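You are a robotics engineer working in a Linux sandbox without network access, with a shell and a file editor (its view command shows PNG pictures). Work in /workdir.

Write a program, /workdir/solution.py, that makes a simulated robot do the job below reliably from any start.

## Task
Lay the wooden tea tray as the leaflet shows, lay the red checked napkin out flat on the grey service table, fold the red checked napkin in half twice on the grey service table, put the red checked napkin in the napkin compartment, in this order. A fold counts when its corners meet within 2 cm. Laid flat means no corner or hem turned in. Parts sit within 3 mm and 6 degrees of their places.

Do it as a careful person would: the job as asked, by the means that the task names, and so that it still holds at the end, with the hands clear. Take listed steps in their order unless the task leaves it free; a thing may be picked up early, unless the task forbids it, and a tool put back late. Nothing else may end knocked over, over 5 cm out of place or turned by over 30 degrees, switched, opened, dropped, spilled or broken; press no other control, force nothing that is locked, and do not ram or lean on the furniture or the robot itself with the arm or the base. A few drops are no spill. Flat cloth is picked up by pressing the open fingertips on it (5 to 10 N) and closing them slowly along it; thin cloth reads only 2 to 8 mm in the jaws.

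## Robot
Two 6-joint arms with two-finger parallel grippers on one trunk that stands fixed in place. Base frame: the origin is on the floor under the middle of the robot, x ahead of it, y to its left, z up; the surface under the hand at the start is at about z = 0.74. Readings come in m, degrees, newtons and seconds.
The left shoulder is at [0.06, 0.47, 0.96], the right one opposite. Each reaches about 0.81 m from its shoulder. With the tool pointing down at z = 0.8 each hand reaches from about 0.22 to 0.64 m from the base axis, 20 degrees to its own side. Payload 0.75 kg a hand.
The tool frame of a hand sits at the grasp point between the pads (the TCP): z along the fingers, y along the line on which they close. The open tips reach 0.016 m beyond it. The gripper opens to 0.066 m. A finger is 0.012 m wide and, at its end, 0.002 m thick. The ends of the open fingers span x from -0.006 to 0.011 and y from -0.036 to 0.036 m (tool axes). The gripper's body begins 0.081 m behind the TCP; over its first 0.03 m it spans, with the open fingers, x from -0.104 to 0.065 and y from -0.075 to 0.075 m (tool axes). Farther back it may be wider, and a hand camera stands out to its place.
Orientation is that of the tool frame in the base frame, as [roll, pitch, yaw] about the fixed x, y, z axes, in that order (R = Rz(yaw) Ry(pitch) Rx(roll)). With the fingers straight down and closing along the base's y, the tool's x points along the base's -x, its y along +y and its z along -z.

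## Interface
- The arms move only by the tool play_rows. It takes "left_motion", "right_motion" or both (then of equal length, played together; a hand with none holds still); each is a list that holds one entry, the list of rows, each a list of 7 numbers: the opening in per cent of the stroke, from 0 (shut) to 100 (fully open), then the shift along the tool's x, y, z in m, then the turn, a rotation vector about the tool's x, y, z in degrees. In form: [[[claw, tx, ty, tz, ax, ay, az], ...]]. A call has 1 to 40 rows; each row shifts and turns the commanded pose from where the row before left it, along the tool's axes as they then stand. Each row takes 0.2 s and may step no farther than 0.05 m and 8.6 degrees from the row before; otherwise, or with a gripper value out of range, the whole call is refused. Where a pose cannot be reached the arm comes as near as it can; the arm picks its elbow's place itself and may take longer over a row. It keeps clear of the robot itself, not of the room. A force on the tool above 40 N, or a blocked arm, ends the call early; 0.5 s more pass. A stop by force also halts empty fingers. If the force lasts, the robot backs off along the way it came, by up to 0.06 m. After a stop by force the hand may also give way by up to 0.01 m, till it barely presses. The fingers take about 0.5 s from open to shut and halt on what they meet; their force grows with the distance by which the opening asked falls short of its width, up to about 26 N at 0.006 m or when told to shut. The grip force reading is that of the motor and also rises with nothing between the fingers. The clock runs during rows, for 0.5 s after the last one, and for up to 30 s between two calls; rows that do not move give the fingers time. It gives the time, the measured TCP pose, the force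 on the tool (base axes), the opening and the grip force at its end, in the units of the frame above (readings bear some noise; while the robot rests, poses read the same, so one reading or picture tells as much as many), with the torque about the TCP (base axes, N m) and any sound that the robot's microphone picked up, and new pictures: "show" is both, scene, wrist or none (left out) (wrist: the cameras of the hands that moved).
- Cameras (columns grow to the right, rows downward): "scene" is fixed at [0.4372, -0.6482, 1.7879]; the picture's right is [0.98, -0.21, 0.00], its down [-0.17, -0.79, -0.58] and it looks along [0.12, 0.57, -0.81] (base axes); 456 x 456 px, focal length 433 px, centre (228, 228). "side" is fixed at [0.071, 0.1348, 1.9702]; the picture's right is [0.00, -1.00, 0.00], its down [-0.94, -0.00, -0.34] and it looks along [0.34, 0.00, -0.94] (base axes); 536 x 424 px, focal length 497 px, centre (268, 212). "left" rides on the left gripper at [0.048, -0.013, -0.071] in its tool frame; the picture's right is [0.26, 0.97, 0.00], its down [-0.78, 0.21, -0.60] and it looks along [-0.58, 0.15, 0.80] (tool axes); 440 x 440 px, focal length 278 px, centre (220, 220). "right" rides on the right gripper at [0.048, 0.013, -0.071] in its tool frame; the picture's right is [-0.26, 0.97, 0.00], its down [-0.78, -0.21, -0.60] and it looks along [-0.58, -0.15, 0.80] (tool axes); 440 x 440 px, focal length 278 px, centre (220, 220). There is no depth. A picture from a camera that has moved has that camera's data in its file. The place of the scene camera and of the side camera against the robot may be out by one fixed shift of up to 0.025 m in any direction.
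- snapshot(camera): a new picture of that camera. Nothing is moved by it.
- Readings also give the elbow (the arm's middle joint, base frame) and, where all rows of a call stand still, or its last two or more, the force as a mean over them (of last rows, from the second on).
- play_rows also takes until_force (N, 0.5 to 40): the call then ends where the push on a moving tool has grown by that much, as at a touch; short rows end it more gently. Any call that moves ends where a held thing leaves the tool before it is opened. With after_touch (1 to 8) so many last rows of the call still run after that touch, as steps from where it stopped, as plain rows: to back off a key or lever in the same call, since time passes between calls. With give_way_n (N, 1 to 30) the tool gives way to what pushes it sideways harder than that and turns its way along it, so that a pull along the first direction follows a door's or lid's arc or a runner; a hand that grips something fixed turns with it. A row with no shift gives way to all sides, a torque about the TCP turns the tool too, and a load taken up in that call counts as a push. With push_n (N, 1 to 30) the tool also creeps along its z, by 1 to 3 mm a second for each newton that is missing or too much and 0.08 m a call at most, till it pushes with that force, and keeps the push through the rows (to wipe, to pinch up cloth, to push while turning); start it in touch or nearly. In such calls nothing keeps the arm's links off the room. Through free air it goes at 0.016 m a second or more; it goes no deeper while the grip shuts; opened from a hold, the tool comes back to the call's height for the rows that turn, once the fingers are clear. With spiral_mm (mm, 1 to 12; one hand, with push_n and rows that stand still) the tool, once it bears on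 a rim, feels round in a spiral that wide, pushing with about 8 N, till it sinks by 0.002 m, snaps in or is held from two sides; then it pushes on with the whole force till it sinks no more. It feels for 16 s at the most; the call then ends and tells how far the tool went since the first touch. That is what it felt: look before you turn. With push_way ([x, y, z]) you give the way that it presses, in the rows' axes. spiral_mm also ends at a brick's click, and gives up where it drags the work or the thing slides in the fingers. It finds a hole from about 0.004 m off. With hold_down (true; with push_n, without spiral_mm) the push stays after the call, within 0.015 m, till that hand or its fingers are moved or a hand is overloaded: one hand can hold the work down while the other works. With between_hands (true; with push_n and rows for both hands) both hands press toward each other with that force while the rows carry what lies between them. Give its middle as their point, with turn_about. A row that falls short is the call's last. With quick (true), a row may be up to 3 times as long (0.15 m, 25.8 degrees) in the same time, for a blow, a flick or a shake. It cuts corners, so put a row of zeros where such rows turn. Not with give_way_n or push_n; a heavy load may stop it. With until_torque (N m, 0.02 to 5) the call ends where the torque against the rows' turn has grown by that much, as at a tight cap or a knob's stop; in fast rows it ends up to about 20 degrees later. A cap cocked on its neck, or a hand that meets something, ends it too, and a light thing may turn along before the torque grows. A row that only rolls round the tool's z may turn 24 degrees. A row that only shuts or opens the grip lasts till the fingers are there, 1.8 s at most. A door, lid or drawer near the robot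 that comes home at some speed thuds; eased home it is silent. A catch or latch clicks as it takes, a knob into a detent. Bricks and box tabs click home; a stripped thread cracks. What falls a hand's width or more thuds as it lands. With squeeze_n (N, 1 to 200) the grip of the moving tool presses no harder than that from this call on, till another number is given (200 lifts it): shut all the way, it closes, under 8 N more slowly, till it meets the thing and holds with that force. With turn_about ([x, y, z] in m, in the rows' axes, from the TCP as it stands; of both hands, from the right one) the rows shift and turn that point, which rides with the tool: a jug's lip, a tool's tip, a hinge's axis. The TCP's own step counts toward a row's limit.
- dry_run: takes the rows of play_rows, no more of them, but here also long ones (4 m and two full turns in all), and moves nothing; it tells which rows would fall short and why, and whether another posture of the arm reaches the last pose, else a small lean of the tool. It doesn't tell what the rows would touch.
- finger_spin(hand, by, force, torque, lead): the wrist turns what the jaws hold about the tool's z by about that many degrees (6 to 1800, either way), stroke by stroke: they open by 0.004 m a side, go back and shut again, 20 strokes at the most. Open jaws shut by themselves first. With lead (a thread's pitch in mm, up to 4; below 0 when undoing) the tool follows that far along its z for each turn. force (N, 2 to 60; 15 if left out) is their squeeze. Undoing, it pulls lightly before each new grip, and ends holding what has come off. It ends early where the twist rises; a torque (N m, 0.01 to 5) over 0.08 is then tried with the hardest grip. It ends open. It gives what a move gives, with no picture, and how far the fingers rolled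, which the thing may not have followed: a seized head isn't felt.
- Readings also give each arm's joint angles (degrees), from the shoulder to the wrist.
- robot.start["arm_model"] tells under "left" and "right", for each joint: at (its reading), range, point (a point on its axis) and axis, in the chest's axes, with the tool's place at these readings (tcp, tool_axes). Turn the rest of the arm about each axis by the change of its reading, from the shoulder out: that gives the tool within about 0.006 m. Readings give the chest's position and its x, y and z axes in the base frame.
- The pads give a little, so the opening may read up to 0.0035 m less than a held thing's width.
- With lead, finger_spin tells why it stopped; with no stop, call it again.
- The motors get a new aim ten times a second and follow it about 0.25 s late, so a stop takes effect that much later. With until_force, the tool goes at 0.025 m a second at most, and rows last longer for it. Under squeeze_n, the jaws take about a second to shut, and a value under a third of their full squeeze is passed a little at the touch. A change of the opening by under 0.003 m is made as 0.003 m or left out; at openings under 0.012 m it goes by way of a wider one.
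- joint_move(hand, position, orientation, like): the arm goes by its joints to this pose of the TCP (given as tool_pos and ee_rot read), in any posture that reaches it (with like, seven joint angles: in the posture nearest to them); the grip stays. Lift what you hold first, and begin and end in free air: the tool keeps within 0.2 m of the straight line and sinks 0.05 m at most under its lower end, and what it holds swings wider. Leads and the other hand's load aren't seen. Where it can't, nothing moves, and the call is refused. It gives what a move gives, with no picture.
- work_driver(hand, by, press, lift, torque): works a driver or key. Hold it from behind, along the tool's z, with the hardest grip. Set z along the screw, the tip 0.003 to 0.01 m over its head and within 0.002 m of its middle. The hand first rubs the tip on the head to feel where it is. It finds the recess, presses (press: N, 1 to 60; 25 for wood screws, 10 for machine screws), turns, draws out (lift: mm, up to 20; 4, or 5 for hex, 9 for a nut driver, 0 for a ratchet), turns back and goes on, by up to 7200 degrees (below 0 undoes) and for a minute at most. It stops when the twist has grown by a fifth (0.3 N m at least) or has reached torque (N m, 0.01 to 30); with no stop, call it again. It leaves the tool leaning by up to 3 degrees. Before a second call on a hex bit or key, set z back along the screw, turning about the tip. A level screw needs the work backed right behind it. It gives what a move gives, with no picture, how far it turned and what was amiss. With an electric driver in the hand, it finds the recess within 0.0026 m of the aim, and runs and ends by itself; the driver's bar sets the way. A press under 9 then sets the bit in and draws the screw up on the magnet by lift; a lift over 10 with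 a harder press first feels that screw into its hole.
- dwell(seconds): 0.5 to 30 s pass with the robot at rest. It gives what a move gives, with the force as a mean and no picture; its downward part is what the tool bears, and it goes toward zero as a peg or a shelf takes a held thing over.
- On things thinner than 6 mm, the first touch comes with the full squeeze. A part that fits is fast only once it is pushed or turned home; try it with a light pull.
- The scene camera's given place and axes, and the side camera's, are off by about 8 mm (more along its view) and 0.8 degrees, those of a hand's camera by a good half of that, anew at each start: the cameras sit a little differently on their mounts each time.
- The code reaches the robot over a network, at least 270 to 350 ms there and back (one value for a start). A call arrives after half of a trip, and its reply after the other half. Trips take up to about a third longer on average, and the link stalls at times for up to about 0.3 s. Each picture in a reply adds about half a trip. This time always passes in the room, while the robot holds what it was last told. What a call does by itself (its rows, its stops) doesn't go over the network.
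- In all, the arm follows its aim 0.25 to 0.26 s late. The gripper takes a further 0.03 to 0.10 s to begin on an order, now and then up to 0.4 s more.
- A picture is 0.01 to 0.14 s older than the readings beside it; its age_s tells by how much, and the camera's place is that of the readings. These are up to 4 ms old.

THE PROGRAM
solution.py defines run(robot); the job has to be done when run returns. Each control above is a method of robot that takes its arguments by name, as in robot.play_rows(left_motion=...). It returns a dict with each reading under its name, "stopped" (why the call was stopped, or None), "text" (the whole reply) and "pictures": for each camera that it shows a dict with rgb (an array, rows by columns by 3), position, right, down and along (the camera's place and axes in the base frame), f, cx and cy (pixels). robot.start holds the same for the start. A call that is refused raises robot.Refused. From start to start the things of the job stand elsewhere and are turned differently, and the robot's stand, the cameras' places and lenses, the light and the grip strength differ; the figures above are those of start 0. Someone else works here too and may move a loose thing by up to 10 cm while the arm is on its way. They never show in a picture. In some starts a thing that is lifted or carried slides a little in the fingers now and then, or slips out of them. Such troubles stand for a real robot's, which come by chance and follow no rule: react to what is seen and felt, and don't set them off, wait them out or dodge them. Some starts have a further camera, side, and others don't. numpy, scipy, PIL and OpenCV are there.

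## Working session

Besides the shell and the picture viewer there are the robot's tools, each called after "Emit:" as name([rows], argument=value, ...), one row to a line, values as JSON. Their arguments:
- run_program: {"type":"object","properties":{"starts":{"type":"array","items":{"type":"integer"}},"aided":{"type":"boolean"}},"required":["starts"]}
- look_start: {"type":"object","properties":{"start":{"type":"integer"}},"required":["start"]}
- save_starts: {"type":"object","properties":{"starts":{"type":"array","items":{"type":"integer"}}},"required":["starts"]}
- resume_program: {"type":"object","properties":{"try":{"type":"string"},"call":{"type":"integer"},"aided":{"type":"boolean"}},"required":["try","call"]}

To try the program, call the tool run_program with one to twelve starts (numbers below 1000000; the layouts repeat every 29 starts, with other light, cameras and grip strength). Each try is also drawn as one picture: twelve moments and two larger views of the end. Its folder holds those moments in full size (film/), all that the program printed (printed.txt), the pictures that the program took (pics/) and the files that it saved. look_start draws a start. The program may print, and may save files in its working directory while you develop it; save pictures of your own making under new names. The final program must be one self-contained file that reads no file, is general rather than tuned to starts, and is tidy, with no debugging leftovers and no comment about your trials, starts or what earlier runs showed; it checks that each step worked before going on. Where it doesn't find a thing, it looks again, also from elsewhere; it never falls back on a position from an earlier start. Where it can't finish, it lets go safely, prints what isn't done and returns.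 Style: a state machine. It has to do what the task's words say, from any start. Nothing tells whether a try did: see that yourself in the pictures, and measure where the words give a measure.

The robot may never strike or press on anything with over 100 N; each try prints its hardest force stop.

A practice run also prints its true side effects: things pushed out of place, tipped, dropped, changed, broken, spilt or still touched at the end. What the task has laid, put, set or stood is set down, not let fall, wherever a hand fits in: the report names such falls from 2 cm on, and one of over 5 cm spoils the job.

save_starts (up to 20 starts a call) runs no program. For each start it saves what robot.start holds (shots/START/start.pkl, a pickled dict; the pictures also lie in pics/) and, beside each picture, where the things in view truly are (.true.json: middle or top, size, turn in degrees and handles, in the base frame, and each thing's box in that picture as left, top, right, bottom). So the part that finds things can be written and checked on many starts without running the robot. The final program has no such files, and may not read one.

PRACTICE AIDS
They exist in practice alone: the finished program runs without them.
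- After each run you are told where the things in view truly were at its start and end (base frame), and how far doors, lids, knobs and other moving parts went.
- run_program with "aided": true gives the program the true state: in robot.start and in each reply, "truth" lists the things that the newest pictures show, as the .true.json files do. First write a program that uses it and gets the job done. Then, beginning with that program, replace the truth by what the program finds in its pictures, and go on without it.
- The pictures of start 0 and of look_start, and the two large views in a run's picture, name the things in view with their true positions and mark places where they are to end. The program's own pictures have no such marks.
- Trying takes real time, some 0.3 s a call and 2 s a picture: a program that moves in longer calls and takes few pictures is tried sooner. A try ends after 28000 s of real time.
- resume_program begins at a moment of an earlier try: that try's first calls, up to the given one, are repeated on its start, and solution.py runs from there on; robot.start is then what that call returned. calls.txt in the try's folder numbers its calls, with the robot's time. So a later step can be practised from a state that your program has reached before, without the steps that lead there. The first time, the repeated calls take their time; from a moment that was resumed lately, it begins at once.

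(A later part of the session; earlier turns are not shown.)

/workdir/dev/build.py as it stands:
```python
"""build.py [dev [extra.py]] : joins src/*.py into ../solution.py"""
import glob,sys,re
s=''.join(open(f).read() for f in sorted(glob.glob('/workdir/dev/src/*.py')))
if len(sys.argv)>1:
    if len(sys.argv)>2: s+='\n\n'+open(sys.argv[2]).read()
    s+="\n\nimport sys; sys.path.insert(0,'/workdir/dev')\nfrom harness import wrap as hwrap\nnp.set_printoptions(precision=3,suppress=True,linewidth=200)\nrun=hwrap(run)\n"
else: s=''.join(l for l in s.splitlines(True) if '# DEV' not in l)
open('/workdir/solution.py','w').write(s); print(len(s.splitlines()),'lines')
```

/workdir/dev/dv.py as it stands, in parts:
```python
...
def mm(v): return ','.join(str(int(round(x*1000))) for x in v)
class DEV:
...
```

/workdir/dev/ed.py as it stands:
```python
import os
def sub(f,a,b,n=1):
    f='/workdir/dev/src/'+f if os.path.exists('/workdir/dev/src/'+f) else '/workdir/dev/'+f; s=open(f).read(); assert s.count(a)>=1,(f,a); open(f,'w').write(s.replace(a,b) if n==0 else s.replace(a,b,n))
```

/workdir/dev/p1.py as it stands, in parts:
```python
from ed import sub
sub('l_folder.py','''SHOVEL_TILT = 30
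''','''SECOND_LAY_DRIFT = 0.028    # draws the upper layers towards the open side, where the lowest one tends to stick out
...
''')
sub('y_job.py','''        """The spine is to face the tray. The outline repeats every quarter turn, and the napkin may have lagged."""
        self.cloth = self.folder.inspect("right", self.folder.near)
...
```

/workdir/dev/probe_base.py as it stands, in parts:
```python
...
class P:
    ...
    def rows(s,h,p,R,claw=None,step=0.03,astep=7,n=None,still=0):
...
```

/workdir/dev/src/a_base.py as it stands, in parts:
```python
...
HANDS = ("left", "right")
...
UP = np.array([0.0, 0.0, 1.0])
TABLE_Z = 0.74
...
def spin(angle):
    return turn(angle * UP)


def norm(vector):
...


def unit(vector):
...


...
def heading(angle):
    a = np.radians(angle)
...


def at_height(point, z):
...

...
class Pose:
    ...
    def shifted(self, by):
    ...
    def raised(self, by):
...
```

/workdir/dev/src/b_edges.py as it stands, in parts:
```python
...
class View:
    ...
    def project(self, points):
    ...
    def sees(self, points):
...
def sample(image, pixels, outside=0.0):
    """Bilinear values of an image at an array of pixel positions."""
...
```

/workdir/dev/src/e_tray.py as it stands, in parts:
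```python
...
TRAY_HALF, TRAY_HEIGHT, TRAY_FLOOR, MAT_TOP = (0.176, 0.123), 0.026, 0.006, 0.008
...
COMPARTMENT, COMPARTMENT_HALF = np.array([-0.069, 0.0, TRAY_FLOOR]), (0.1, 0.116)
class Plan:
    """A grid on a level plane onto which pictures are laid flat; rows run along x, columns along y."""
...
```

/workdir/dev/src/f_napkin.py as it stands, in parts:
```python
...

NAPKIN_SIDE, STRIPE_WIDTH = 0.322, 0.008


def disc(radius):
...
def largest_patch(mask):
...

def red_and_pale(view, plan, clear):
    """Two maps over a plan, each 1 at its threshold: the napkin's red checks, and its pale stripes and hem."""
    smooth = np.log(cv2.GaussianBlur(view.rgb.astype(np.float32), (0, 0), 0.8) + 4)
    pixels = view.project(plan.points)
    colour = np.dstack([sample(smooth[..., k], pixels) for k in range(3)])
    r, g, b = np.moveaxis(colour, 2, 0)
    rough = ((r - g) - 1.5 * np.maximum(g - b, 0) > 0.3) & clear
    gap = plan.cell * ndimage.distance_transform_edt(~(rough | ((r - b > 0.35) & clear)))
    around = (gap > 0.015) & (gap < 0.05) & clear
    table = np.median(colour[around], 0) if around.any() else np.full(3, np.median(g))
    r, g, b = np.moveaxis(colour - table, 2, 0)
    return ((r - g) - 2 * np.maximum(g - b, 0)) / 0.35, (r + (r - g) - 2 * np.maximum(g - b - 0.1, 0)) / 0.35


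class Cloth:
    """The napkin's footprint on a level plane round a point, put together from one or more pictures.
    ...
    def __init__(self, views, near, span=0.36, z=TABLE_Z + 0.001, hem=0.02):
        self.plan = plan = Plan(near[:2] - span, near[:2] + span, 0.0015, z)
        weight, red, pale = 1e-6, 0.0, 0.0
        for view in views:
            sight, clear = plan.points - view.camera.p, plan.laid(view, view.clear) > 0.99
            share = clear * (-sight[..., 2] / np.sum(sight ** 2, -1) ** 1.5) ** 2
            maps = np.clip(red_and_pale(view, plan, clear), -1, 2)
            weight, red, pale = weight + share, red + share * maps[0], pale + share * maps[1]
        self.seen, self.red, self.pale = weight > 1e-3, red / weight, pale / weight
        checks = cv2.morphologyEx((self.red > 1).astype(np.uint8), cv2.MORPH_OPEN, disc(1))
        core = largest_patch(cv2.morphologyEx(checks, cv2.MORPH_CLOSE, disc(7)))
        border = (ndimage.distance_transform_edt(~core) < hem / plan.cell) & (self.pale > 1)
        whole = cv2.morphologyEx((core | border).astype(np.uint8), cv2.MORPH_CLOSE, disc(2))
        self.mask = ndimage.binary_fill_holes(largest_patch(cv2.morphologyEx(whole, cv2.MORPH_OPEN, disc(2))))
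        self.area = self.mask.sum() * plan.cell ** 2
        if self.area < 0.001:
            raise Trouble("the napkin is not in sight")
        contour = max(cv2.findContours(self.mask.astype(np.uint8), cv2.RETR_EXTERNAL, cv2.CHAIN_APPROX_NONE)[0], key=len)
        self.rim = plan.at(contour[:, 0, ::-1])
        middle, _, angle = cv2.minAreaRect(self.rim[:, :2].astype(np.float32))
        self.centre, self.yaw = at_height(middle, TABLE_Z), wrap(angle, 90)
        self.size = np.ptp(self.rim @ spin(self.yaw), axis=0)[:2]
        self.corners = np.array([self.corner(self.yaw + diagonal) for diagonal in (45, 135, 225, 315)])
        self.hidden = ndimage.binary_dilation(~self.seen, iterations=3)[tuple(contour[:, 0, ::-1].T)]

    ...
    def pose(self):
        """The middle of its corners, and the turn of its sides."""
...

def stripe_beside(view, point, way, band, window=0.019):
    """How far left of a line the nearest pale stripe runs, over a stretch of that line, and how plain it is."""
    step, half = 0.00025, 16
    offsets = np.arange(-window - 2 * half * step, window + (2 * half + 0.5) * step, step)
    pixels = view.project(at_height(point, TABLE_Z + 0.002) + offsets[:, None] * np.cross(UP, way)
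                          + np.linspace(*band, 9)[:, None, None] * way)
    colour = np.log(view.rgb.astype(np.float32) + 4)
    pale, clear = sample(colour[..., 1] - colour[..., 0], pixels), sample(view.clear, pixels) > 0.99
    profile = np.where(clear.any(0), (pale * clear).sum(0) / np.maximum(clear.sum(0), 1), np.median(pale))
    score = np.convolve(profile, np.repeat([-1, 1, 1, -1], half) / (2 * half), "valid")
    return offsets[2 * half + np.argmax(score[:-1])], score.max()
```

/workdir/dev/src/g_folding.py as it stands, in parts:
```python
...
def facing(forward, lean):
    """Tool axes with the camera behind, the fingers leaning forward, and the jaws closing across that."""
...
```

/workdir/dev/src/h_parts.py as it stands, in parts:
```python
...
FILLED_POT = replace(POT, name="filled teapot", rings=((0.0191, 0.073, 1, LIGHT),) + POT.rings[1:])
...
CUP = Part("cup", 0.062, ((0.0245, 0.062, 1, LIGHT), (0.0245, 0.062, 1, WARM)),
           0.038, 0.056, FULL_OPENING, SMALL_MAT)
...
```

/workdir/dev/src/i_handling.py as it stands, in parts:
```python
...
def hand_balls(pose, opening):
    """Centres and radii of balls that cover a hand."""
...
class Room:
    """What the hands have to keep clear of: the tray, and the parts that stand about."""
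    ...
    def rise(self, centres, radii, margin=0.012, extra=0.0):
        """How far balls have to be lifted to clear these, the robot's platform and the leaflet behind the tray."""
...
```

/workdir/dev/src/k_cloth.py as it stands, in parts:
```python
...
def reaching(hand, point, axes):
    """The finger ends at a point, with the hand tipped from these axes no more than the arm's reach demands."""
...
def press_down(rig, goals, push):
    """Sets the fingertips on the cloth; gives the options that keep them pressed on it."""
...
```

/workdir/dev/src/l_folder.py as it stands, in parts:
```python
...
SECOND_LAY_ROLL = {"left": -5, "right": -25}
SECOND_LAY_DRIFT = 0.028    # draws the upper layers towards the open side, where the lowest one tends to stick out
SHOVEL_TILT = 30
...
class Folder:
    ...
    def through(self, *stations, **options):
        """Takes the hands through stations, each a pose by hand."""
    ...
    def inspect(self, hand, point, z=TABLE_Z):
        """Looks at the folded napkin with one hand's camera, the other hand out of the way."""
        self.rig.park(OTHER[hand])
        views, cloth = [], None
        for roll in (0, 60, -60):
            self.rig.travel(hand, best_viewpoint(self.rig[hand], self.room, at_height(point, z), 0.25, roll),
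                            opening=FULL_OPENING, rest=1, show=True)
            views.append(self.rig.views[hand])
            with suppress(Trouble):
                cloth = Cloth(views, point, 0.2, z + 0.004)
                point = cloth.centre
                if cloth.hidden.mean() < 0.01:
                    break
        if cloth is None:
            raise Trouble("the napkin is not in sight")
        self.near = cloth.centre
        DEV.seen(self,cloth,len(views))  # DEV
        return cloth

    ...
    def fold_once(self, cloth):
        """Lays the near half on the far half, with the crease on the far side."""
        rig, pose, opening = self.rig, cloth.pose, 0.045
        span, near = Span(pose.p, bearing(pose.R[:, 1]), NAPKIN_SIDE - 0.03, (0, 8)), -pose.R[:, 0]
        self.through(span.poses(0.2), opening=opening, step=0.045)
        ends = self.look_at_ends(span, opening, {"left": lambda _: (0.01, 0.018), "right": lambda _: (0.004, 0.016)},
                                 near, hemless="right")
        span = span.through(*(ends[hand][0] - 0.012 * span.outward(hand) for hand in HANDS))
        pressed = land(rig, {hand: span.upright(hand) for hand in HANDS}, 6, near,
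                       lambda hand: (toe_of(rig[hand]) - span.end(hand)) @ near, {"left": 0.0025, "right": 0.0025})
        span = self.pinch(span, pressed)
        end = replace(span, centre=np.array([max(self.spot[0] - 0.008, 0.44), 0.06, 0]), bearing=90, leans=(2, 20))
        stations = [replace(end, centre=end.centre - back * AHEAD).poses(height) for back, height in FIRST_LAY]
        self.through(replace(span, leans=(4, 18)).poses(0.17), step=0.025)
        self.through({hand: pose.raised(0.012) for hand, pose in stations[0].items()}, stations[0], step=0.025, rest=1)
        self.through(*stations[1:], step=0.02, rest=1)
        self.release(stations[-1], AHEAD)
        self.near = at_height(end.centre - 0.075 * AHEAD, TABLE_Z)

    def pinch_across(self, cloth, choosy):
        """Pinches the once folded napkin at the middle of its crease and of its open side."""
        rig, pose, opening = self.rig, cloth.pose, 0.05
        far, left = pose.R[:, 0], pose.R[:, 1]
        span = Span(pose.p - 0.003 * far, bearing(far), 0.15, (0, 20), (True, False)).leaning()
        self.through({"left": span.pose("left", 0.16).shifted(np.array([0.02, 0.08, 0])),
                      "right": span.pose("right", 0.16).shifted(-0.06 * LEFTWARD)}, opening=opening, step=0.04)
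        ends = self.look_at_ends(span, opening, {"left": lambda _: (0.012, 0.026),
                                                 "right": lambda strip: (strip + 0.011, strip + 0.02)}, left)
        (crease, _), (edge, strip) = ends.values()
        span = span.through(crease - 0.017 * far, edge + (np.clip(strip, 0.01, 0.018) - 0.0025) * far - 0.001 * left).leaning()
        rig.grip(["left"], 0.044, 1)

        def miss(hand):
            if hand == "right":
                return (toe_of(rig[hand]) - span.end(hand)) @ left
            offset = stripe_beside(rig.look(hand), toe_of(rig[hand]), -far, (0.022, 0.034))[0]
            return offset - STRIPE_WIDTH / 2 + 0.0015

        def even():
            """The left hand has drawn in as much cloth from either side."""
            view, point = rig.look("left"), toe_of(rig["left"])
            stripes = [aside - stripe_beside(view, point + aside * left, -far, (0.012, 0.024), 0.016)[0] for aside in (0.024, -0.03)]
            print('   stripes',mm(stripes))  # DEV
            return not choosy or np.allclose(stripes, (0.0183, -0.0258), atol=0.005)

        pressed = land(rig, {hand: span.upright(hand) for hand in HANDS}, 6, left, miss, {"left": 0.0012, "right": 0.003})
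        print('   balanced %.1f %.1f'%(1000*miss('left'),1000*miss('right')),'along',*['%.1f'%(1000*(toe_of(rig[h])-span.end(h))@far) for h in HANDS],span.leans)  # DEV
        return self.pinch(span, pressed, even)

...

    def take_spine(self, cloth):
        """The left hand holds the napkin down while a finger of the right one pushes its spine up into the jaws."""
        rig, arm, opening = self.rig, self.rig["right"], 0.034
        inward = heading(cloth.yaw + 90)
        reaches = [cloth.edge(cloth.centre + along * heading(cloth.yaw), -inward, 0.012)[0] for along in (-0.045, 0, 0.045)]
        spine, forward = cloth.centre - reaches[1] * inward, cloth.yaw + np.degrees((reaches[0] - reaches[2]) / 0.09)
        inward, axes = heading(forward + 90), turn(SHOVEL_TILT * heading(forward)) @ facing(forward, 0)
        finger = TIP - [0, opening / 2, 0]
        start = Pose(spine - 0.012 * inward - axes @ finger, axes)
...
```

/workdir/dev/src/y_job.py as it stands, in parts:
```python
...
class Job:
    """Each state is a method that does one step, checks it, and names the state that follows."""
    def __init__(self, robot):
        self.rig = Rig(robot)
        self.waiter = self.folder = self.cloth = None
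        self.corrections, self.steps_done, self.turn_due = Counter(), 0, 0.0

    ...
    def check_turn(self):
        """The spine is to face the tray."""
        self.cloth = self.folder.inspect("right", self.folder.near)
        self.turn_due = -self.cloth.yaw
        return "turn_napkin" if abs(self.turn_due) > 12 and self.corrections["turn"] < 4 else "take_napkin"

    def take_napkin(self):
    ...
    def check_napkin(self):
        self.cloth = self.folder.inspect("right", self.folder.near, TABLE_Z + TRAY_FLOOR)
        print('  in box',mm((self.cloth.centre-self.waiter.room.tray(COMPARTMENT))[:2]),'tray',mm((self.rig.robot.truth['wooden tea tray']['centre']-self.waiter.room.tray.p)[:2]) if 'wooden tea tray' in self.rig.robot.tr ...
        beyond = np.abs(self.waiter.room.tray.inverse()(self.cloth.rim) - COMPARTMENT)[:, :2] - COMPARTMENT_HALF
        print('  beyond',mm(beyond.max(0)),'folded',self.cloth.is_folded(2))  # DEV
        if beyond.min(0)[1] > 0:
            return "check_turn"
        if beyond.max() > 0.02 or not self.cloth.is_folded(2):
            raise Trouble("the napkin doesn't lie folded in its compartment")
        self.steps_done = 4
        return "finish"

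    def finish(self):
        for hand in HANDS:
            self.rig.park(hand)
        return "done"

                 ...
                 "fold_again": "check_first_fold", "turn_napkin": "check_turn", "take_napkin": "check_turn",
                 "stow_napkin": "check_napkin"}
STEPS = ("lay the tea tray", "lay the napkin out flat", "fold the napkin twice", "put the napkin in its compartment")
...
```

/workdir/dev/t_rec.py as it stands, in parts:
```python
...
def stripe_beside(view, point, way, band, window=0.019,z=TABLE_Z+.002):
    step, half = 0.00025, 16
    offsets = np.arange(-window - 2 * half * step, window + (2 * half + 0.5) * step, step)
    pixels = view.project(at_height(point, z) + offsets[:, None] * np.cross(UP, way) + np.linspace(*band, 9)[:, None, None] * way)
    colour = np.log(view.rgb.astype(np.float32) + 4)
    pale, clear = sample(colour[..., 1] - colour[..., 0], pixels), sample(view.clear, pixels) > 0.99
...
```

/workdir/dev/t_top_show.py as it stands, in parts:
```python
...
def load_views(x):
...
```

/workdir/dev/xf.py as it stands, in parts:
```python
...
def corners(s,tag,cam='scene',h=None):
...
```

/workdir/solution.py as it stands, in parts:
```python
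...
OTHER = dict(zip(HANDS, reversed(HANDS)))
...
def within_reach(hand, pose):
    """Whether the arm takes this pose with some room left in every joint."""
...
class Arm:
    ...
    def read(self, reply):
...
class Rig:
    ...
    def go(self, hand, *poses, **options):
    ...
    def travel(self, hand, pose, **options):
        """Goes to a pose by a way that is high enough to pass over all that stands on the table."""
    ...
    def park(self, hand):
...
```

```bash
cd /workdir/dev; sed -n 25,75p src/i_handling.py; cat > p2.py <<'EOF'
from ed import sub
sub('f_napkin.py','''NAPKIN_SIDE, STRIPE_WIDTH = 0.322, 0.008
''','''NAPKIN_SIDE, STRIPE_WIDTH = 0.322, 0.008
FIRST_STRIPES = (0.043, 0.037)      # from the top layer's hemmed edge, and from its other loose edge
''')
sub('f_napkin.py','''        self.plan = plan = Plan(near[:2] - span, near[:2] + span, 0.0015, z)
''','''        self.plan = plan = Plan(near[:2] - span, near[:2] + span, 0.0015, z)
        self.views = views
''')
sub('f_napkin.py','''

def stripe_beside(view, point, way, band, window=0.019):
''','''
    def recess(self):
        """Twice folded, with its loose corners far left: the way from the top layer's corner to the outermost ones.

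        The top layer's edges hardly show against the cloth under them, so they are reckoned from its stripes.
        """
        corner, ways, steps = self.corners[0], heading(self.yaw + np.array([0, 90])), np.arange(-0.025, 0.03, 0.0005)
        points = corner + steps[:, None, None] * ways[0] + steps[:, None] * ways[1]
        view = max(self.views, key=lambda view: view.sees(points).mean())
        patch = log_colours(view, points)
        ground = np.median(patch[:50, 66:86], (0, 1))
        r, g, b = np.moveaxis(patch - ground, 2, 0)
        cloth = (r - g > 0.3) | (b - g > 0.25 if ground[0] - ground[2] > 0.3 else g > 0.22)
        cloth = largest_patch(cv2.morphologyEx(cloth.astype(np.uint8), cv2.MORPH_OPEN, disc(2)))
        reaches = [np.max(steps[rows.any(1)], initial=steps[0]) for rows in (cloth[:, 20:], cloth[20:].T)]
        return sum(way * (0.011 - side * stripe_beside(view, corner + (reach - inset - 0.011) * way, -other,
                                                       (0.016, 0.034), 0.017, corner[2])[0])
                   for way, other, side, reach, inset in zip(ways, ways[::-1], (1, -1), reaches, FIRST_STRIPES))


def stripe_beside(view, point, way, band, window=0.019, z=TABLE_Z + 0.002):
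''')
sub('f_napkin.py','''view.project(at_height(point, TABLE_Z + 0.002) + offsets''','''view.project(at_height(point, z) + offsets''')
sub('f_napkin.py','''def red_and_pale(view, plan, clear):
    """Two maps over a plan, each 1 at its threshold: the napkin's red checks, and its pale stripes and hem."""
    smooth = np.log(cv2.GaussianBlur(view.rgb.astype(np.float32), (0, 0), 0.8) + 4)
    pixels = view.project(plan.points)
    colour = np.dstack([sample(smooth[..., k], pixels) for k in range(3)])
''','''def log_colours(view, points):
    smooth, pixels = np.log(cv2.GaussianBlur(view.rgb.astype(np.float32), (0, 0), 0.8) + 4), view.project(points)
    return np.dstack([sample(smooth[..., k], pixels) for k in range(3)])


def red_and_pale(view, plan, clear):
    """Two maps over a plan, each 1 at its threshold: the napkin's red checks, and its pale stripes and hem."""
    colour = log_colours(view, plan.points)
''')
EOF
python3 p2.py; cat > t_rec2.py <<'EOF'
from t_top_show import *
for tag in ('check_turn','check_napkin'):
    E=[]
    for x in D:
        if x['tag']!=tag: continue
        C=np.array(x['N']['own_corners']); c=np.array(x['N']['centre']); z=TABLE_Z+(TRAY_FLOOR if tag=='check_napkin' else 0)
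        if np.linalg.norm(C[:,None]-C,axis=2).max()>.06 or not np.all((C.mean(0)-c)[:2]>0): continue
        cl=Cloth(load_views(x),c,.2,z+.004); ways=heading(np.array([cl.yaw,cl.yaw+90.])); P=C@ways.T
        e=1000*np.r_[ways@cl.recess(),P.max(0)-P[1]]; E.append(e)
        if np.abs(e[:2]-e[2:]).max()>5.5: print(x['run'],e.round(0))
    E=np.array(E); d=E[:,:2]-E[:,2:]; print(tag,len(E),'bias',np.median(d,0),'mad',1.48*np.median(np.abs(d-np.median(d,0)),0))
EOF
python3 t_rec2.py
```

```text
@dataclass
class Room:
    """What the hands have to keep clear of: the tray, and the parts that stand about."""
    tray: Pose
    parts: dict

    def without(self, *parts):
        return Room(self.tray, {part: pose for part, pose in self.parts.items() if part not in parts})

    def rise(self, centres, radii, margin=0.012, extra=0.0):
        """How far balls have to be lifted to clear these, the robot's platform and the leaflet behind the tray."""
        local, reach = self.tray.inverse()(centres), radii + margin
        tops = [(centres[:, 0] - radii < PLATFORM_FRONT + margin / 2) * PLATFORM_TOP,
                (np.max(np.abs(local[:, :2]) - TRAY_HALF, 1) < reach) * (TABLE_Z + TRAY_HEIGHT),
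                (centres[:, 1] < 0.12) * (TABLE_Z + 2.3 * (local[:, 0] + 0.65 * radii - TRAY_HALF[0] - 0.005))]
        for part, pose in self.parts.items():
            for centre, radius in zip(*part_balls(part, pose)):
                tops.append((np.linalg.norm((centres - centre)[:, :2], axis=1) < reach + radius) * (pose.p[2] + part.height))
        tops = np.max(tops, 0)
        return float(np.max((tops + reach + extra - centres[:, 2]) * (tops > TABLE_Z), initial=0.0))


def awkwardness(hand, pose, opening, room):
    """A cost for having the hand at a pose; infinite where it can't be there."""
    if not within_reach(hand, pose):
        return np.inf
    joints, (centres, radii) = joints_of(hand, pose), hand_balls(pose, opening)
    outward = np.max(np.abs(centres[:, 1]) + radii) - max(0.6, abs(pose.p[1]) + 0.03)
    return (abs(joints[5]) / 90 + abs(joints[3]) / 30 + max(45 - joints[2], 0) / 10 + 100 * max(outward, 0)
            + 400 * room.rise(centres, radii, 0.008))


def best_viewpoint(arm, room, target, distance, roll=0):
    """A tool pose, near the given roll, from which the hand's camera looks down steeply on a point."""
    def cost(option):
        pose = aimed_at(arm, target, distance, *option)
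        slant = np.degrees(np.arccos(unit((pose @ arm.mount).p - target)[2]))
        return (max(slant - 24, 0) / 5 + abs(option[0]) / 50 + abs(option[1] - roll) / 40
                + awkwardness(arm.hand, pose, FULL_OPENING, room))

    return aimed_at(arm, target, distance, *min(product(range(-20, 65, 5), range(-150, 151, 30)), key=cost))


def grip_pose(part, foot, forward, lean, side):
    """The tool's pose on a part. The pot is held by its wall, with one finger reaching down through its mouth."""
    axes = facing(forward, lean)
    if not part.grip_aside:
        return Pose(foot + part.grip_height * UP - axes @ TIP, axes)
    axes = turn(side * WALL_GRIP_TILT * heading(forward)) @ axes
    mouth = foot + part.rings[0][1] * UP + side * part.grip_aside * heading(forward + 90)
038_start205 [22. -1. 29.  4.]
038_start211 [ 2. -6.  4.  4.]
040_start221 [ 0.  1. 10.  2.]
041_start224 [ 2. -1. 11.  0.]
043_start203 [ 6.  1. 13.  2.]
043_start204 [ 9.  4. 17.  4.]
043_start221 [-1. 15. 17. 18.]
043_start230 [1. 2. 8. 5.]
044_start218 [-3.  2.  0. 12.]
045_start206 [14. -6. 14.  0.]
045_start230 [-1.  2.  6.  4.]
check_turn 67 bias [-1.4894 -1.5604] mad [2.2219 1.2233]
035_start179 [28. 16.  0. 19.]
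035_start188 [28. 22. 18. 23.]
038_start205 [23. -6. 28.  9.]
040_start229 [ 6.  0. 12.  2.]
043_start221 [-3. 14. 16. 17.]
044_start218 [-6. 18.  0. 20.]
check_napkin 96 bias [-1.7566 -1.75  ] mad [1.3129 1.1097]
```

```bash
cd /workdir/dev; python3 - <<'EOF'
from ed import sub
sub('f_napkin.py','''points = corner + steps[:, None, None] * ways[0] + steps[:, None] * ways[1]''','''points = corner - 0.003 * UP + steps[:, None, None] * ways[0] + steps[:, None] * ways[1]''')
sub('f_napkin.py','''(r - g > 0.3) | (b - g > 0.25 if ground[0] - ground[2] > 0.3 else g > 0.22)''','''(r - g > 0.3) | (b - g > 0.25 if ground[0] - ground[2] > 0.3 else r > 0.2)''')
EOF
python3 t_rec2.py
```

```text
038_start205 [23.  1. 29.  4.]
038_start211 [ 6. -4.  4.  4.]
043_start221 [ 2. 17. 17. 18.]
check_turn 67 bias [1.1107 0.8519] mad [1.4381 1.2854]
035_start179 [28. 18.  0. 19.]
035_start188 [-6. 23. 18. 23.]
038_start205 [25. -6. 28.  9.]
043_start221 [ 4. 15. 16. 17.]
check_napkin 96 bias [ 0.4877 -0.25  ] mad [1.1302 1.11  ]
```

```bash
cd /workdir/dev; cat > p3.py <<'EOF'
from ed import sub
sub('l_folder.py','''    def take_spine(self, cloth):''','''    def draw_top_layer(self, cloth, recess):
        """Slides the top layer's corner out to the others under lightly pressed fingertips."""
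        rig, pull = self.rig, unit(recess) * min(norm(recess) - 0.003, 0.015)
        start = reaching("right", cloth.corners[0] - recess - 0.036 * heading(cloth.yaw + 45), facing(cloth.yaw, 0))
        print('   pull',mm(pull[:2]),'rise %.0f'%(1000*self.room.rise(*hand_balls(start.shifted(pull),.02),.004)),np.round(start.R[:,2],2))  # DEV
        rig.travel("right", start.raised(0.04), opening=0.02, rest=1)
        pressed = press_down(rig, {"right": start}, 2)
        end = rig["right"].pose.shifted(pull)
        self.through({"right": end.raised(-0.003)}, step=0.004, rest=1, **pressed)
        rig.go("right", end.raised(0.02), end.raised(0.12), step=0.015)

    def take_spine(self, cloth):''')
sub('l_folder.py','''np.clip(strip, 0.01, 0.018) - 0.0025)''','''np.clip(strip, 0.01, 0.018) - 0.0015)''')
sub('l_folder.py','''for hand in HANDS}, 6, left, miss, {"left": 0.0012, "right": 0.003})''','''for hand in HANDS}, 9, left, miss, {"left": 0.0012, "right": 0.005})''')
sub('l_folder.py','SECOND_LAY_DRIFT = 0.028 ','SECOND_LAY_DRIFT = 0.02 ')
sub('y_job.py','''        return "turn_napkin" if abs(self.turn_due) > 12 and self.corrections["turn"] < 4 else "take_napkin"
''','''        if abs(self.turn_due) > 12 and self.corrections["turn"] < 4:
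            return "turn_napkin"
        return "even_on_table" if self.uneven("table", 0.012) else "take_napkin"

    def uneven(self, where, allowed):
        """Whether the top layer's corner lies too far back from the others, and may be drawn out once more."""
        self.recess = self.cloth.recess()
        print('  recess',mm(self.recess[:2]))  # DEV
        self.corrections[where] += 1
        return norm(self.recess) > allowed and self.corrections[where] <= 3

    def even_on_table(self):
        self.folder.draw_top_layer(self.cloth, self.recess)
        return "check_turn"
''')
sub('y_job.py','''        self.steps_done = 4
        return "finish"
''','''        self.steps_done = 4
        return "even_in_tray" if self.uneven("tray", 0.011) else "finish"

    def even_in_tray(self):
        self.folder.draw_top_layer(self.cloth, self.recess)
        return "check_napkin"
''')
sub('y_job.py','''self.waiter = self.folder = self.cloth = None''','''self.waiter = self.folder = self.cloth = self.recess = None''')
sub('y_job.py','''                 "stow_napkin": "check_napkin"}''','''                 "even_on_table": "check_turn", "stow_napkin": "check_napkin", "even_in_tray": "check_napkin"}''')
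EOF
python3 p3.py; cat > x47.py <<'EOF'
exec(open('/workdir/dev/dv.py').read())
DEV.napkin_only=True; DEV.verbose=False; DEV.trace=False
_un=Job.uneven
Job.uneven=lambda self,where,allowed:_un(self,where,allowed-.003)
EOF
python3 build.py dev x47.py
cat > t_pl.py <<'EOF'
from t_top_show import *
for tx,ty in ((.388,-.305),(.438,-.255),(.488,-.305),(.488,-.255)):
    tray=Pose(np.array([tx,ty,.74])); room=Room(tray,{FILLED_POT:Pose(tray([.103,-.036,.008]),spin(-90)),CUP:Pose(tray([.103,.074,.008]))})
    for nm,c in (('tray',tray(COMPARTMENT)),('table',tray(COMPARTMENT+[0,.33,0]))):
        s=reaching('right',c+[.07,.055,.004],facing(0,0)); C,r=hand_balls(s,.02)
        print(tx,ty,nm,np.round(s.R[:,2],2),'rise',round(1000*room.rise(C,r,.004)),within_reach('right',s),[round(1000*room.rise(C[k:k+1],r[k:k+1],.004)) for k in range(len(r))])
print(FILLED_POT)
EOF
python3 t_pl.py
```

```text
2061 lines
0.388 -0.305 tray [ 0.  0. -1.] rise 21 True [0, 0, 0, 0, 0, 0, 0, 0, 0, 0, 0, 21, 7, 0, 21, 7, 0]
0.388 -0.305 table [ 0.14  0.24 -0.96] rise 0 True [0, 0, 0, 0, 0, 0, 0, 0, 0, 0, 0, 0, 0, 0, 0, 0, 0]
0.438 -0.255 tray [ 0.  0. -1.] rise 21 True [0, 0, 0, 0, 0, 0, 0, 0, 0, 0, 0, 21, 7, 0, 21, 7, 0]
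0.438 -0.255 table [ 0.33  0.52 -0.79] rise 0 True [0, 0, 0, 0, 0, 0, 0, 0, 0, 0, 0, 0, 0, 0, 0, 0, 0]
0.488 -0.305 tray [ 0.  0. -1.] rise 21 True [0, 0, 0, 0, 0, 0, 0, 0, 0, 0, 0, 21, 7, 0, 21, 7, 0]
0.488 -0.305 table [ 0.33  0.42 -0.85] rise 0 True [0, 0, 0, 0, 0, 0, 0, 0, 0, 0, 0, 0, 0, 0, 0, 0, 0]
0.488 -0.255 tray [ 0.  0. -1.] rise 21 True [0, 0, 0, 0, 0, 0, 0, 0, 0, 0, 0, 21, 7, 0, 21, 7, 0]
0.488 -0.255 table [ 0.  0. -1.] rise 0 False [0, 0, 0, 0, 0, 0, 0, 0, 0, 0, 0, 0, 0, 0, 0, 0, 0]
Part(name='filled teapot', height=0.08, rings=((0.0191, 0.073, 1, 0), (0.0305, 0.08, 1, 0), (0.0332, 0.08, -1, 0)), grip_height=0.05, width=0.015, opening=0.036, place=array([ 0.103, -0.036,  0.008]), entry=0.003, sag=0.035, grip_aside=0.03, bulk=((0.0, 0.041), (0.056, 0.015), (-0.053, 0.012)))
```

```bash
cd /workdir/dev; cat > p4.py <<'EOF'
from ed import sub
sub('l_folder.py','''def draw_top_layer(self, cloth, recess):''','''def draw_top_layer(self, hand, cloth, recess):''')
sub('l_folder.py','''start = reaching("right", cloth.corners[0]''','''start = reaching(hand, cloth.corners[0]''')
sub('l_folder.py','''        rig.travel("right", start.raised(0.04), opening=0.02, rest=1)
        pressed = press_down(rig, {"right": start}, 2)
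        end = rig["right"].pose.shifted(pull)
        self.through({"right": end.raised(-0.003)}, step=0.004, rest=1, **pressed)
        rig.go("right", end.raised(0.02), end.raised(0.12), step=0.015)
''','''        rig.park(OTHER[hand])
        rig.travel(hand, start.raised(0.04), opening=0.02, rest=1)
        pressed = press_down(rig, {hand: start}, 2)
        end = rig[hand].pose.shifted(pull)
        self.through({hand: end.raised(-0.003)}, step=0.004, rest=1, **pressed)
        rig.go(hand, end.raised(0.02), end.raised(0.12), step=0.015)
''')
sub('y_job.py','''        self.folder.draw_top_layer(self.cloth, self.recess)
        return "check_turn"''','''        self.folder.draw_top_layer("left", self.cloth, self.recess)
        return "check_turn"''')
sub('y_job.py','''        self.folder.draw_top_layer(self.cloth, self.recess)
        return "check_napkin"''','''        self.folder.draw_top_layer("right", self.cloth, self.recess)
        return "check_napkin"''')
sub('l_folder.py','''"""Lays the near half on the far half, with the crease on the far side."""''','''"""Lays the near half on the far half, with the crease on the far side."""''')
EOF
python3 p4.py; python3 build.py dev x47.py; python3 -c "
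import ast;ast.parse(open('/workdir/solution.py').read())"; sed -i 's/s=reaching(.right.,c+/s=reaching("right" if nm=="tray" else "left",c+/; s/within_reach(.right.,s)/within_reach("right" if nm=="tray" else "left",s)/' t_pl.py; python3 t_pl.py | grep table
```

```text
2062 lines
0.388 -0.305 table [ 0.  0. -1.] rise 0 True [0, 0, 0, 0, 0, 0, 0, 0, 0, 0, 0, 0, 0, 0, 0, 0, 0]
0.438 -0.255 table [ 0.  0. -1.] rise 0 True [0, 0, 0, 0, 0, 0, 0, 0, 0, 0, 0, 0, 0, 0, 0, 0, 0]
0.488 -0.305 table [ 0.  0. -1.] rise 0 True [0, 0, 0, 0, 0, 0, 0, 0, 0, 0, 0, 0, 0, 0, 0, 0, 0]
0.488 -0.255 table [ 0.  0. -1.] rise 0 True [0, 0, 0, 0, 0, 0, 0, 0, 0, 0, 0, 0, 0, 0, 0, 0, 0]
```

Emit:
run_program(starts=[203,207,210,212,217,218,221,224,230,213,204,206], aided=true)

```text
start 203: the program ran to its end; ended at 379 s after 149 calls; force stops 0; side effects: none; picture: runs/047_start203/film.png
truly, at the start (base frame, m): small steel teapot middle [0.478, 0.561, 0.78], turned -167.0 degrees; tea infuser middle [0.414, 0.401, 0.764], turned 21.0 degrees; teapot lid middle [0.389, 0.273, 0.755], turned -89.0 degrees; clay cup middle [0.594, 0.275, 0.771], turned 3.0 degrees; red checked napkin middle [0.438, 0.042, 0.74], its own corners [[0.287, 0.223, 0.741], [0.26, -0.099, 0.741], [0.582, -0.131, 0.741], [0.608, 0.191, 0.741]], 100% lying open; grey service table top [0.57, 0.09, 0.74], turned -90.0 degrees; napkin compartment top [0.369, -0.255, 0.746], turned -90.0 degrees; wooden tea tray middle [0.438, -0.255, 0.753], turned -90.0 degrees
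truly, at the end (base frame, m): small steel teapot middle [0.478, 0.561, 0.78], turned -167.0 degrees; tea infuser middle [0.414, 0.401, 0.764], turned 21.0 degrees; teapot lid middle [0.389, 0.273, 0.755], turned -89.0 degrees; clay cup middle [0.594, 0.275, 0.771], turned 3.0 degrees; red checked napkin middle [0.383, -0.246, 0.75], its own corners [[0.457, -0.166, 0.747], [0.455, -0.174, 0.75], [0.455, -0.164, 0.748], [0.456, -0.164, 0.747]], 26% lying open; grey service table top [0.57, 0.09, 0.74], turned -90.0 degrees; napkin compartment top [0.369, -0.255, 0.746], turned -90.0 degrees; wooden tea tray middle [0.438, -0.255, 0.753], turned -90.0 degrees
Done. | real 716

start 207: the program ran to its end; ended at 472 s after 196 calls; force stops 0; side effects: none; picture: runs/047_start207/film.png
truly, at the start (base frame, m): small steel teapot middle [0.674, 0.226, 0.78], turned 164.0 degrees; tea infuser middle [0.432, 0.202, 0.764], turned 110.0 degrees; teapot lid middle [0.312, 0.279, 0.755], turned -58.0 degrees; clay cup middle [0.292, 0.39, 0.771], turned -156.0 degrees; red checked napkin middle [0.374, 0.016, 0.74], its own corners [[0.199, 0.174, 0.741], [0.218, -0.148, 0.741], [0.541, -0.136, 0.741], [0.522, 0.187, 0.741]], 100% lying open; grey service table top [0.52, 0.04, 0.74], turned -90.0 degrees; napkin compartment top [0.319, -0.305, 0.746], turned -90.0 degrees; wooden tea tray middle [0.388, -0.305, 0.753], turned -90.0 degrees; tea tray leaflet middle [0.714, -0.095, 0.873], turned -101.0 degrees
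truly, at the end (base frame, m): small steel teapot middle [0.674, 0.226, 0.78], turned 164.0 degrees; tea infuser middle [0.515, 0.203, 0.764], turned 114.0 degrees; teapot lid middle [0.312, 0.279, 0.755], turned -58.0 degrees; clay cup middle [0.292, 0.39, 0.771], turned -156.0 degrees; red checked napkin middle [0.33, -0.301, 0.751], its own corners [[0.404, -0.224, 0.747], [0.406, -0.227, 0.749], [0.411, -0.23, 0.749], [0.402, -0.225, 0.748]], 26% lying open; grey service table top [0.52, 0.04, 0.74], turned -90.0 degrees; napkin compartment top [0.319, -0.305, 0.746], turned -90.0 degrees; wooden tea tray middle [0.388, -0.305, 0.753], turned -90.0 degrees
Done. | real 855

start 210: the program ran to its end; ended at 303 s after 133 calls; force stops 0; side effects: none; picture: runs/047_start210/film.png
truly, at the start (base frame, m): small steel teapot middle [0.444, 0.266, 0.78], turned -73.0 degrees; tea infuser middle [0.314, 0.29, 0.764], turned 110.0 degrees; teapot lid middle [0.454, 0.403, 0.755], turned -89.0 degrees; clay cup middle [0.693, 0.258, 0.771], turned 122.0 degrees; red checked napkin middle [0.438, 0.034, 0.74], its own corners [[0.239, 0.162, 0.741], [0.31, -0.154, 0.741], [0.626, -0.089, 0.741], [0.555, 0.226, 0.741]], 100% lying open; grey service table top [0.52, 0.04, 0.74], turned -90.0 degrees; napkin compartment top [0.319, -0.305, 0.746], turned -90.0 degrees; wooden tea tray middle [0.388, -0.305, 0.753], turned -90.0 degrees; tea tray leaflet middle [0.751, -0.067, 0.873], turned -90.0 degrees
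truly, at the end (base frame, m): small steel teapot middle [0.457, 0.266, 0.78], turned -49.0 degrees; tea infuser middle [0.314, 0.29, 0.764], turned 110.0 degrees; teapot lid middle [0.454, 0.403, 0.755], turned -89.0 degrees; clay cup middle [0.693, 0.258, 0.771], turned 122.0 degrees; red checked napkin middle [0.317, -0.313, 0.751], its own corners [[0.392, -0.234, 0.747], [0.386, -0.234, 0.75], [0.386, -0.231, 0.749], [0.381, -0.229, 0.748]], 26% lying open; grey service table top [0.52, 0.04, 0.74], turned -90.0 degrees; napkin compartment top [0.319, -0.305, 0.746], turned -90.0 degrees; wooden tea tray middle [0.388, -0.305, 0.753], turned -90.0 degrees
Done. | real 573

start 212: the program ran to its end; ended at 256 s after 107 calls; force stops 0; side effects: none; picture: runs/047_start212/film.png
truly, at the start (base frame, m): small steel teapot middle [0.533, 0.534, 0.78], turned -125.0 degrees; tea infuser middle [0.425, 0.307, 0.764], turned 35.0 degrees; teapot lid middle [0.285, 0.337, 0.755], turned 0.0 degrees; clay cup middle [0.36, 0.516, 0.771], turned 153.0 degrees; red checked napkin middle [0.439, 0.065, 0.74], its own corners [[0.236, 0.186, 0.741], [0.317, -0.126, 0.741], [0.631, -0.052, 0.741], [0.55, 0.261, 0.741]], 100% lying open; grey service table top [0.57, 0.09, 0.74], turned -90.0 degrees; napkin compartment top [0.369, -0.255, 0.746], turned -90.0 degrees; wooden tea tray middle [0.438, -0.255, 0.753], turned -90.0 degrees
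truly, at the end (base frame, m): small steel teapot middle [0.533, 0.534, 0.78], turned -125.0 degrees; tea infuser middle [0.425, 0.307, 0.764], turned 35.0 degrees; teapot lid middle [0.285, 0.337, 0.755], turned 0.0 degrees; clay cup middle [0.36, 0.516, 0.771], turned 153.0 degrees; red checked napkin middle [0.368, -0.266, 0.75], its own corners [[0.444, -0.189, 0.747], [0.438, -0.19, 0.75], [0.444, -0.188, 0.749], [0.441, -0.187, 0.747]], 26% lying open; grey service table top [0.57, 0.09, 0.74], turned -90.0 degrees; napkin compartment top [0.369, -0.255, 0.746], turned -90.0 degrees; wooden tea tray middle [0.438, -0.255, 0.753], turned -90.0 degrees
Done. | real 542

start 217: the program ran to its end; ended at 190 s after 70 calls; force stops 0; side effects: none; picture: runs/047_start217/film.png
truly, at the start (base frame, m): small steel teapot middle [0.459, 0.448, 0.78], turned -82.0 degrees; tea infuser middle [0.294, 0.391, 0.764], turned 102.0 degrees; teapot lid middle [0.433, 0.311, 0.755], turned 35.0 degrees; clay cup middle [0.323, 0.486, 0.771], turned -23.0 degrees; red checked napkin middle [0.386, 0.087, 0.74], its own corners [[0.193, 0.219, 0.729], [0.252, -0.097, 0.741], [0.57, -0.041, 0.741], [0.509, 0.276, 0.741]], 100% lying open; grey service table top [0.57, 0.09, 0.74], turned -90.0 degrees; napkin compartment top [0.369, -0.255, 0.746], turned -90.0 degrees; wooden tea tray middle [0.438, -0.255, 0.753], turned -90.0 degrees; tea tray leaflet middle [0.756, -0.062, 0.873], turned -95.0 degrees
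truly, at the end (base frame, m): small steel teapot middle [0.459, 0.448, 0.78], turned -82.0 degrees; tea infuser middle [0.294, 0.391, 0.764], turned 102.0 degrees; teapot lid middle [0.433, 0.311, 0.755], turned 35.0 degrees; clay cup middle [0.323, 0.486, 0.771], turned -23.0 degrees; red checked napkin middle [0.423, 0.11, 0.746], its own corners [[0.486, -0.006, 0.741], [0.484, 0.0, 0.742], [0.538, 0.208, 0.741], [0.45, 0.18, 0.741]], 34% lying open; grey service table top [0.57, 0.09, 0.74], turned -90.0 degrees; napkin compartment top [0.369, -0.255, 0.746], turned -90.0 degrees; wooden tea tray middle [0.438, -0.255, 0.753], turned -90.0 degrees
Not done: fold the napkin twice; put the napkin in its compartment | real 350

start 218: the program ran to its end; ended at 305 s after 131 calls; force stops 0; side effects: none; picture: runs/047_start218/film.png
truly, at the start (base frame, m): small steel teapot middle [0.591, 0.38, 0.78], turned -140.0 degrees; tea infuser middle [0.345, 0.328, 0.764], turned -103.0 degrees; teapot lid middle [0.457, 0.404, 0.755], turned -177.0 degrees; clay cup middle [0.439, 0.546, 0.771], turned 44.0 degrees; red checked napkin middle [0.467, 0.069, 0.74], its own corners [[0.267, 0.196, 0.741], [0.339, -0.119, 0.741], [0.655, -0.053, 0.746], [0.583, 0.262, 0.741]], 100% lying open; grey service table top [0.57, 0.09, 0.74], turned -90.0 degrees; napkin compartment top [0.369, -0.255, 0.746], turned -90.0 degrees; wooden tea tray middle [0.438, -0.255, 0.753], turned -90.0 degrees
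truly, at the end (base frame, m): small steel teapot middle [0.591, 0.38, 0.78], turned -140.0 degrees; tea infuser middle [0.345, 0.328, 0.764], turned -103.0 degrees; teapot lid middle [0.457, 0.404, 0.755], turned -177.0 degrees; clay cup middle [0.439, 0.546, 0.771], turned 44.0 degrees; red checked napkin middle [0.372, -0.263, 0.751], its own corners [[0.447, -0.195, 0.747], [0.452, -0.193, 0.75], [0.452, -0.191, 0.749], [0.448, -0.19, 0.748]], 26% lying open; grey service table top [0.57, 0.09, 0.74], turned -90.0 degrees; napkin compartment top [0.369, -0.255, 0.746], turned -90.0 degrees; wooden tea tray middle [0.438, -0.255, 0.753], turned -90.0 degrees
Done. | real 624

start 221: the program ran to its end; ended at 392 s after 156 calls; force stops 0; side effects: none; picture: runs/047_start221/film.png
truly, at the start (base frame, m): small steel teapot middle [0.497, 0.481, 0.78], turned 83.0 degrees; tea infuser middle [0.475, 0.278, 0.764], turned 87.0 degrees; teapot lid middle [0.439, 0.614, 0.755], turned -130.0 degrees; clay cup middle [0.295, 0.311, 0.771], turned -60.0 degrees; red checked napkin middle [0.394, 0.062, 0.74], its own corners [[0.315, 0.284, 0.741], [0.189, -0.007, 0.715], [0.465, -0.132, 0.771], [0.604, 0.142, 0.741]], 100% lying open; grey service table top [0.57, 0.09, 0.74], turned -90.0 degrees; napkin compartment top [0.369, -0.255, 0.746], turned -90.0 degrees; wooden tea tray middle [0.438, -0.255, 0.753], turned -90.0 degrees
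truly, at the end (base frame, m): small steel teapot middle [0.497, 0.481, 0.78], turned 83.0 degrees; tea infuser middle [0.475, 0.278, 0.764], turned 87.0 degrees; teapot lid middle [0.439, 0.614, 0.755], turned -130.0 degrees; clay cup middle [0.295, 0.311, 0.771], turned -60.0 degrees; red checked napkin middle [0.388, -0.255, 0.756], its own corners [[0.293, -0.339, 0.752], [0.396, -0.314, 0.755], [0.4, -0.286, 0.749], [0.297, -0.324, 0.746]], 24% lying open; grey service table top [0.57, 0.09, 0.74], turned -90.0 degrees; napkin compartment top [0.369, -0.255, 0.746], turned -90.0 degrees; wooden tea tray middle [0.438, -0.255, 0.753], turned -90.0 degrees
Done. | real 689

start 224: the program ran to its end; ended at 530 s after 213 calls; force stops 0; side effects: none; picture: runs/047_start224/film.png
truly, at the start (base frame, m): small steel teapot middle [0.551, 0.509, 0.78], turned -7.0 degrees; tea infuser middle [0.471, 0.34, 0.764], turned 47.0 degrees; teapot lid middle [0.632, 0.29, 0.755], turned 68.0 degrees; clay cup middle [0.289, 0.48, 0.771], turned 123.0 degrees; red checked napkin middle [0.452, 0.127, 0.74], its own corners [[0.279, 0.287, 0.741], [0.294, -0.035, 0.741], [0.617, -0.027, 0.741], [0.602, 0.296, 0.741]], 100% lying open; grey service table top [0.57, 0.09, 0.74], turned -90.0 degrees; napkin compartment top [0.369, -0.255, 0.746], turned -90.0 degrees; wooden tea tray middle [0.438, -0.255, 0.753], turned -90.0 degrees
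truly, at the end (base frame, m): small steel teapot middle [0.551, 0.509, 0.78], turned -7.0 degrees; tea infuser middle [0.471, 0.34, 0.764], turned 47.0 degrees; teapot lid middle [0.632, 0.29, 0.755], turned 68.0 degrees; clay cup middle [0.289, 0.48, 0.771], turned 123.0 degrees; red checked napkin middle [0.373, -0.257, 0.752], its own corners [[0.449, -0.18, 0.747], [0.445, -0.177, 0.749], [0.445, -0.176, 0.748], [0.445, -0.179, 0.747]], 26% lying open; grey service table top [0.57, 0.09, 0.74], turned -90.0 degrees; napkin compartment top [0.369, -0.255, 0.746], turned -90.0 degrees; wooden tea tray middle [0.438, -0.255, 0.753], turned -90.0 degrees
Done. | real 842

start 230: the program ran to its end; ended at 322 s after 132 calls; force stops 0; side effects: none; picture: runs/047_start230/film.png
truly, at the start (base frame, m): small steel teapot middle [0.645, 0.434, 0.78], turned -173.0 degrees; tea infuser middle [0.492, 0.446, 0.764], turned -17.0 degrees; teapot lid middle [0.299, 0.42, 0.755], turned -92.0 degrees; clay cup middle [0.571, 0.315, 0.771], turned 63.0 degrees; red checked napkin middle [0.411, 0.093, 0.74], its own corners [[0.216, 0.228, 0.741], [0.276, -0.09, 0.741], [0.595, -0.036, 0.741], [0.535, 0.281, 0.741]], 100% lying open; grey service table top [0.57, 0.09, 0.74], turned -90.0 degrees; napkin compartment top [0.369, -0.255, 0.746], turned -90.0 degrees; wooden tea tray middle [0.438, -0.255, 0.753], turned -90.0 degrees
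truly, at the end (base frame, m): small steel teapot middle [0.645, 0.434, 0.78], turned -173.0 degrees; tea infuser middle [0.492, 0.446, 0.764], turned -17.0 degrees; teapot lid middle [0.299, 0.42, 0.755], turned -92.0 degrees; clay cup middle [0.571, 0.315, 0.771], turned 63.0 degrees; red checked napkin middle [0.382, -0.254, 0.75], its own corners [[0.468, -0.18, 0.747], [0.464, -0.185, 0.748], [0.452, -0.179, 0.749], [0.461, -0.178, 0.748]], 27% lying open; grey service table top [0.57, 0.09, 0.74], turned -90.0 degrees; napkin compartment top [0.369, -0.255, 0.746], turned -90.0 degrees; wooden tea tray middle [0.438, -0.255, 0.753], turned -90.0 degrees
Done. | real 636

start 213: the program ran to its end; ended at 411 s after 173 calls; force stops 0; side effects: none; picture: runs/047_start213/film.png
truly, at the start (base frame, m): small steel teapot middle [0.668, 0.233, 0.78], turned 18.0 degrees; tea infuser middle [0.474, 0.214, 0.764], turned -36.0 degrees; teapot lid middle [0.388, 0.38, 0.755], turned 98.0 degrees; clay cup middle [0.506, 0.352, 0.771], turned -106.0 degrees; red checked napkin middle [0.382, -0.008, 0.74], its own corners [[0.198, 0.141, 0.741], [0.233, -0.18, 0.741], [0.555, -0.151, 0.741], [0.52, 0.17, 0.741]], 100% lying open; grey service table top [0.52, 0.04, 0.74], turned -90.0 degrees; napkin compartment top [0.319, -0.305, 0.746], turned -90.0 degrees; wooden tea tray middle [0.388, -0.305, 0.753], turned -90.0 degrees
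truly, at the end (base frame, m): small steel teapot middle [0.668, 0.233, 0.78], turned 18.0 degrees; tea infuser middle [0.516, 0.212, 0.764], turned -44.0 degrees; teapot lid middle [0.388, 0.38, 0.755], turned 98.0 degrees; clay cup middle [0.506, 0.352, 0.771], turned -106.0 degrees; red checked napkin middle [0.323, -0.301, 0.75], its own corners [[0.402, -0.221, 0.747], [0.396, -0.224, 0.749], [0.394, -0.224, 0.749], [0.394, -0.222, 0.748]], 27% lying open; grey service table top [0.52, 0.04, 0.74], turned -90.0 degrees; napkin compartment top [0.319, -0.305, 0.746], turned -90.0 degrees; wooden tea tray middle [0.388, -0.305, 0.753], turned -90.0 degrees
Done. | real 753

start 204: the program ran to its end; ended at 309 s after 126 calls; force stops 0; side effects: none; picture: runs/047_start204/film.png
truly, at the start (base frame, m): small steel teapot middle [0.582, 0.383, 0.78], turned -118.0 degrees; tea infuser middle [0.389, 0.274, 0.764], turned -2.0 degrees; teapot lid middle [0.504, 0.215, 0.755], turned 153.0 degrees; clay cup middle [0.332, 0.457, 0.771], turned 33.0 degrees; red checked napkin middle [0.413, 0.005, 0.74], its own corners [[0.242, 0.167, 0.741], [0.253, -0.156, 0.741], [0.576, -0.151, 0.741], [0.564, 0.172, 0.741]], 100% lying open; grey service table top [0.57, 0.04, 0.74], turned -90.0 degrees; napkin compartment top [0.369, -0.305, 0.746], turned -90.0 degrees; wooden tea tray middle [0.438, -0.305, 0.753], turned -90.0 degrees
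truly, at the end (base frame, m): small steel teapot middle [0.582, 0.383, 0.78], turned -118.0 degrees; tea infuser middle [0.389, 0.274, 0.764], turned -2.0 degrees; teapot lid middle [0.504, 0.215, 0.755], turned 153.0 degrees; clay cup middle [0.332, 0.457, 0.771], turned 33.0 degrees; red checked napkin middle [0.376, -0.301, 0.752], its own corners [[0.452, -0.226, 0.747], [0.445, -0.22, 0.749], [0.445, -0.218, 0.748], [0.446, -0.219, 0.747]], 26% lying open; grey service table top [0.57, 0.04, 0.74], turned -90.0 degrees; napkin compartment top [0.369, -0.305, 0.746], turned -90.0 degrees; wooden tea tray middle [0.438, -0.305, 0.753], turned -90.0 degrees
Done. | real 606

start 206: the program ran to its end; ended at 364 s after 143 calls; force stops 0; side effects: none; picture: runs/047_start206/film.png
truly, at the start (base frame, m): small steel teapot middle [0.762, 0.454, 0.78], turned 132.0 degrees; tea infuser middle [0.436, 0.349, 0.764], turned -46.0 degrees; teapot lid middle [0.539, 0.218, 0.755], turned -156.0 degrees; clay cup middle [0.579, 0.334, 0.771], turned -178.0 degrees; red checked napkin middle [0.46, 0.023, 0.74], its own corners [[0.298, 0.195, 0.741], [0.291, -0.128, 0.741], [0.613, -0.142, 0.741], [0.621, 0.181, 0.741]], 100% lying open; grey service table top [0.62, 0.04, 0.74], turned -90.0 degrees; napkin compartment top [0.419, -0.305, 0.746], turned -90.0 degrees
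truly, at the end (base frame, m): small steel teapot middle [0.762, 0.454, 0.78], turned 132.0 degrees; tea infuser middle [0.436, 0.349, 0.764], turned -46.0 degrees; teapot lid middle [0.539, 0.218, 0.755], turned -156.0 degrees; clay cup middle [0.579, 0.334, 0.771], turned -178.0 degrees; red checked napkin middle [0.42, -0.312, 0.753], its own corners [[0.49, -0.246, 0.747], [0.494, -0.238, 0.748], [0.498, -0.24, 0.747], [0.51, -0.256, 0.747]], 26% lying open; grey service table top [0.62, 0.04, 0.74], turned -90.0 degrees; napkin compartment top [0.419, -0.305, 0.746], turned -90.0 degrees; wooden tea tray middle [0.488, -0.305, 0.753], turned -90.0 degrees
Done. | real 694
```

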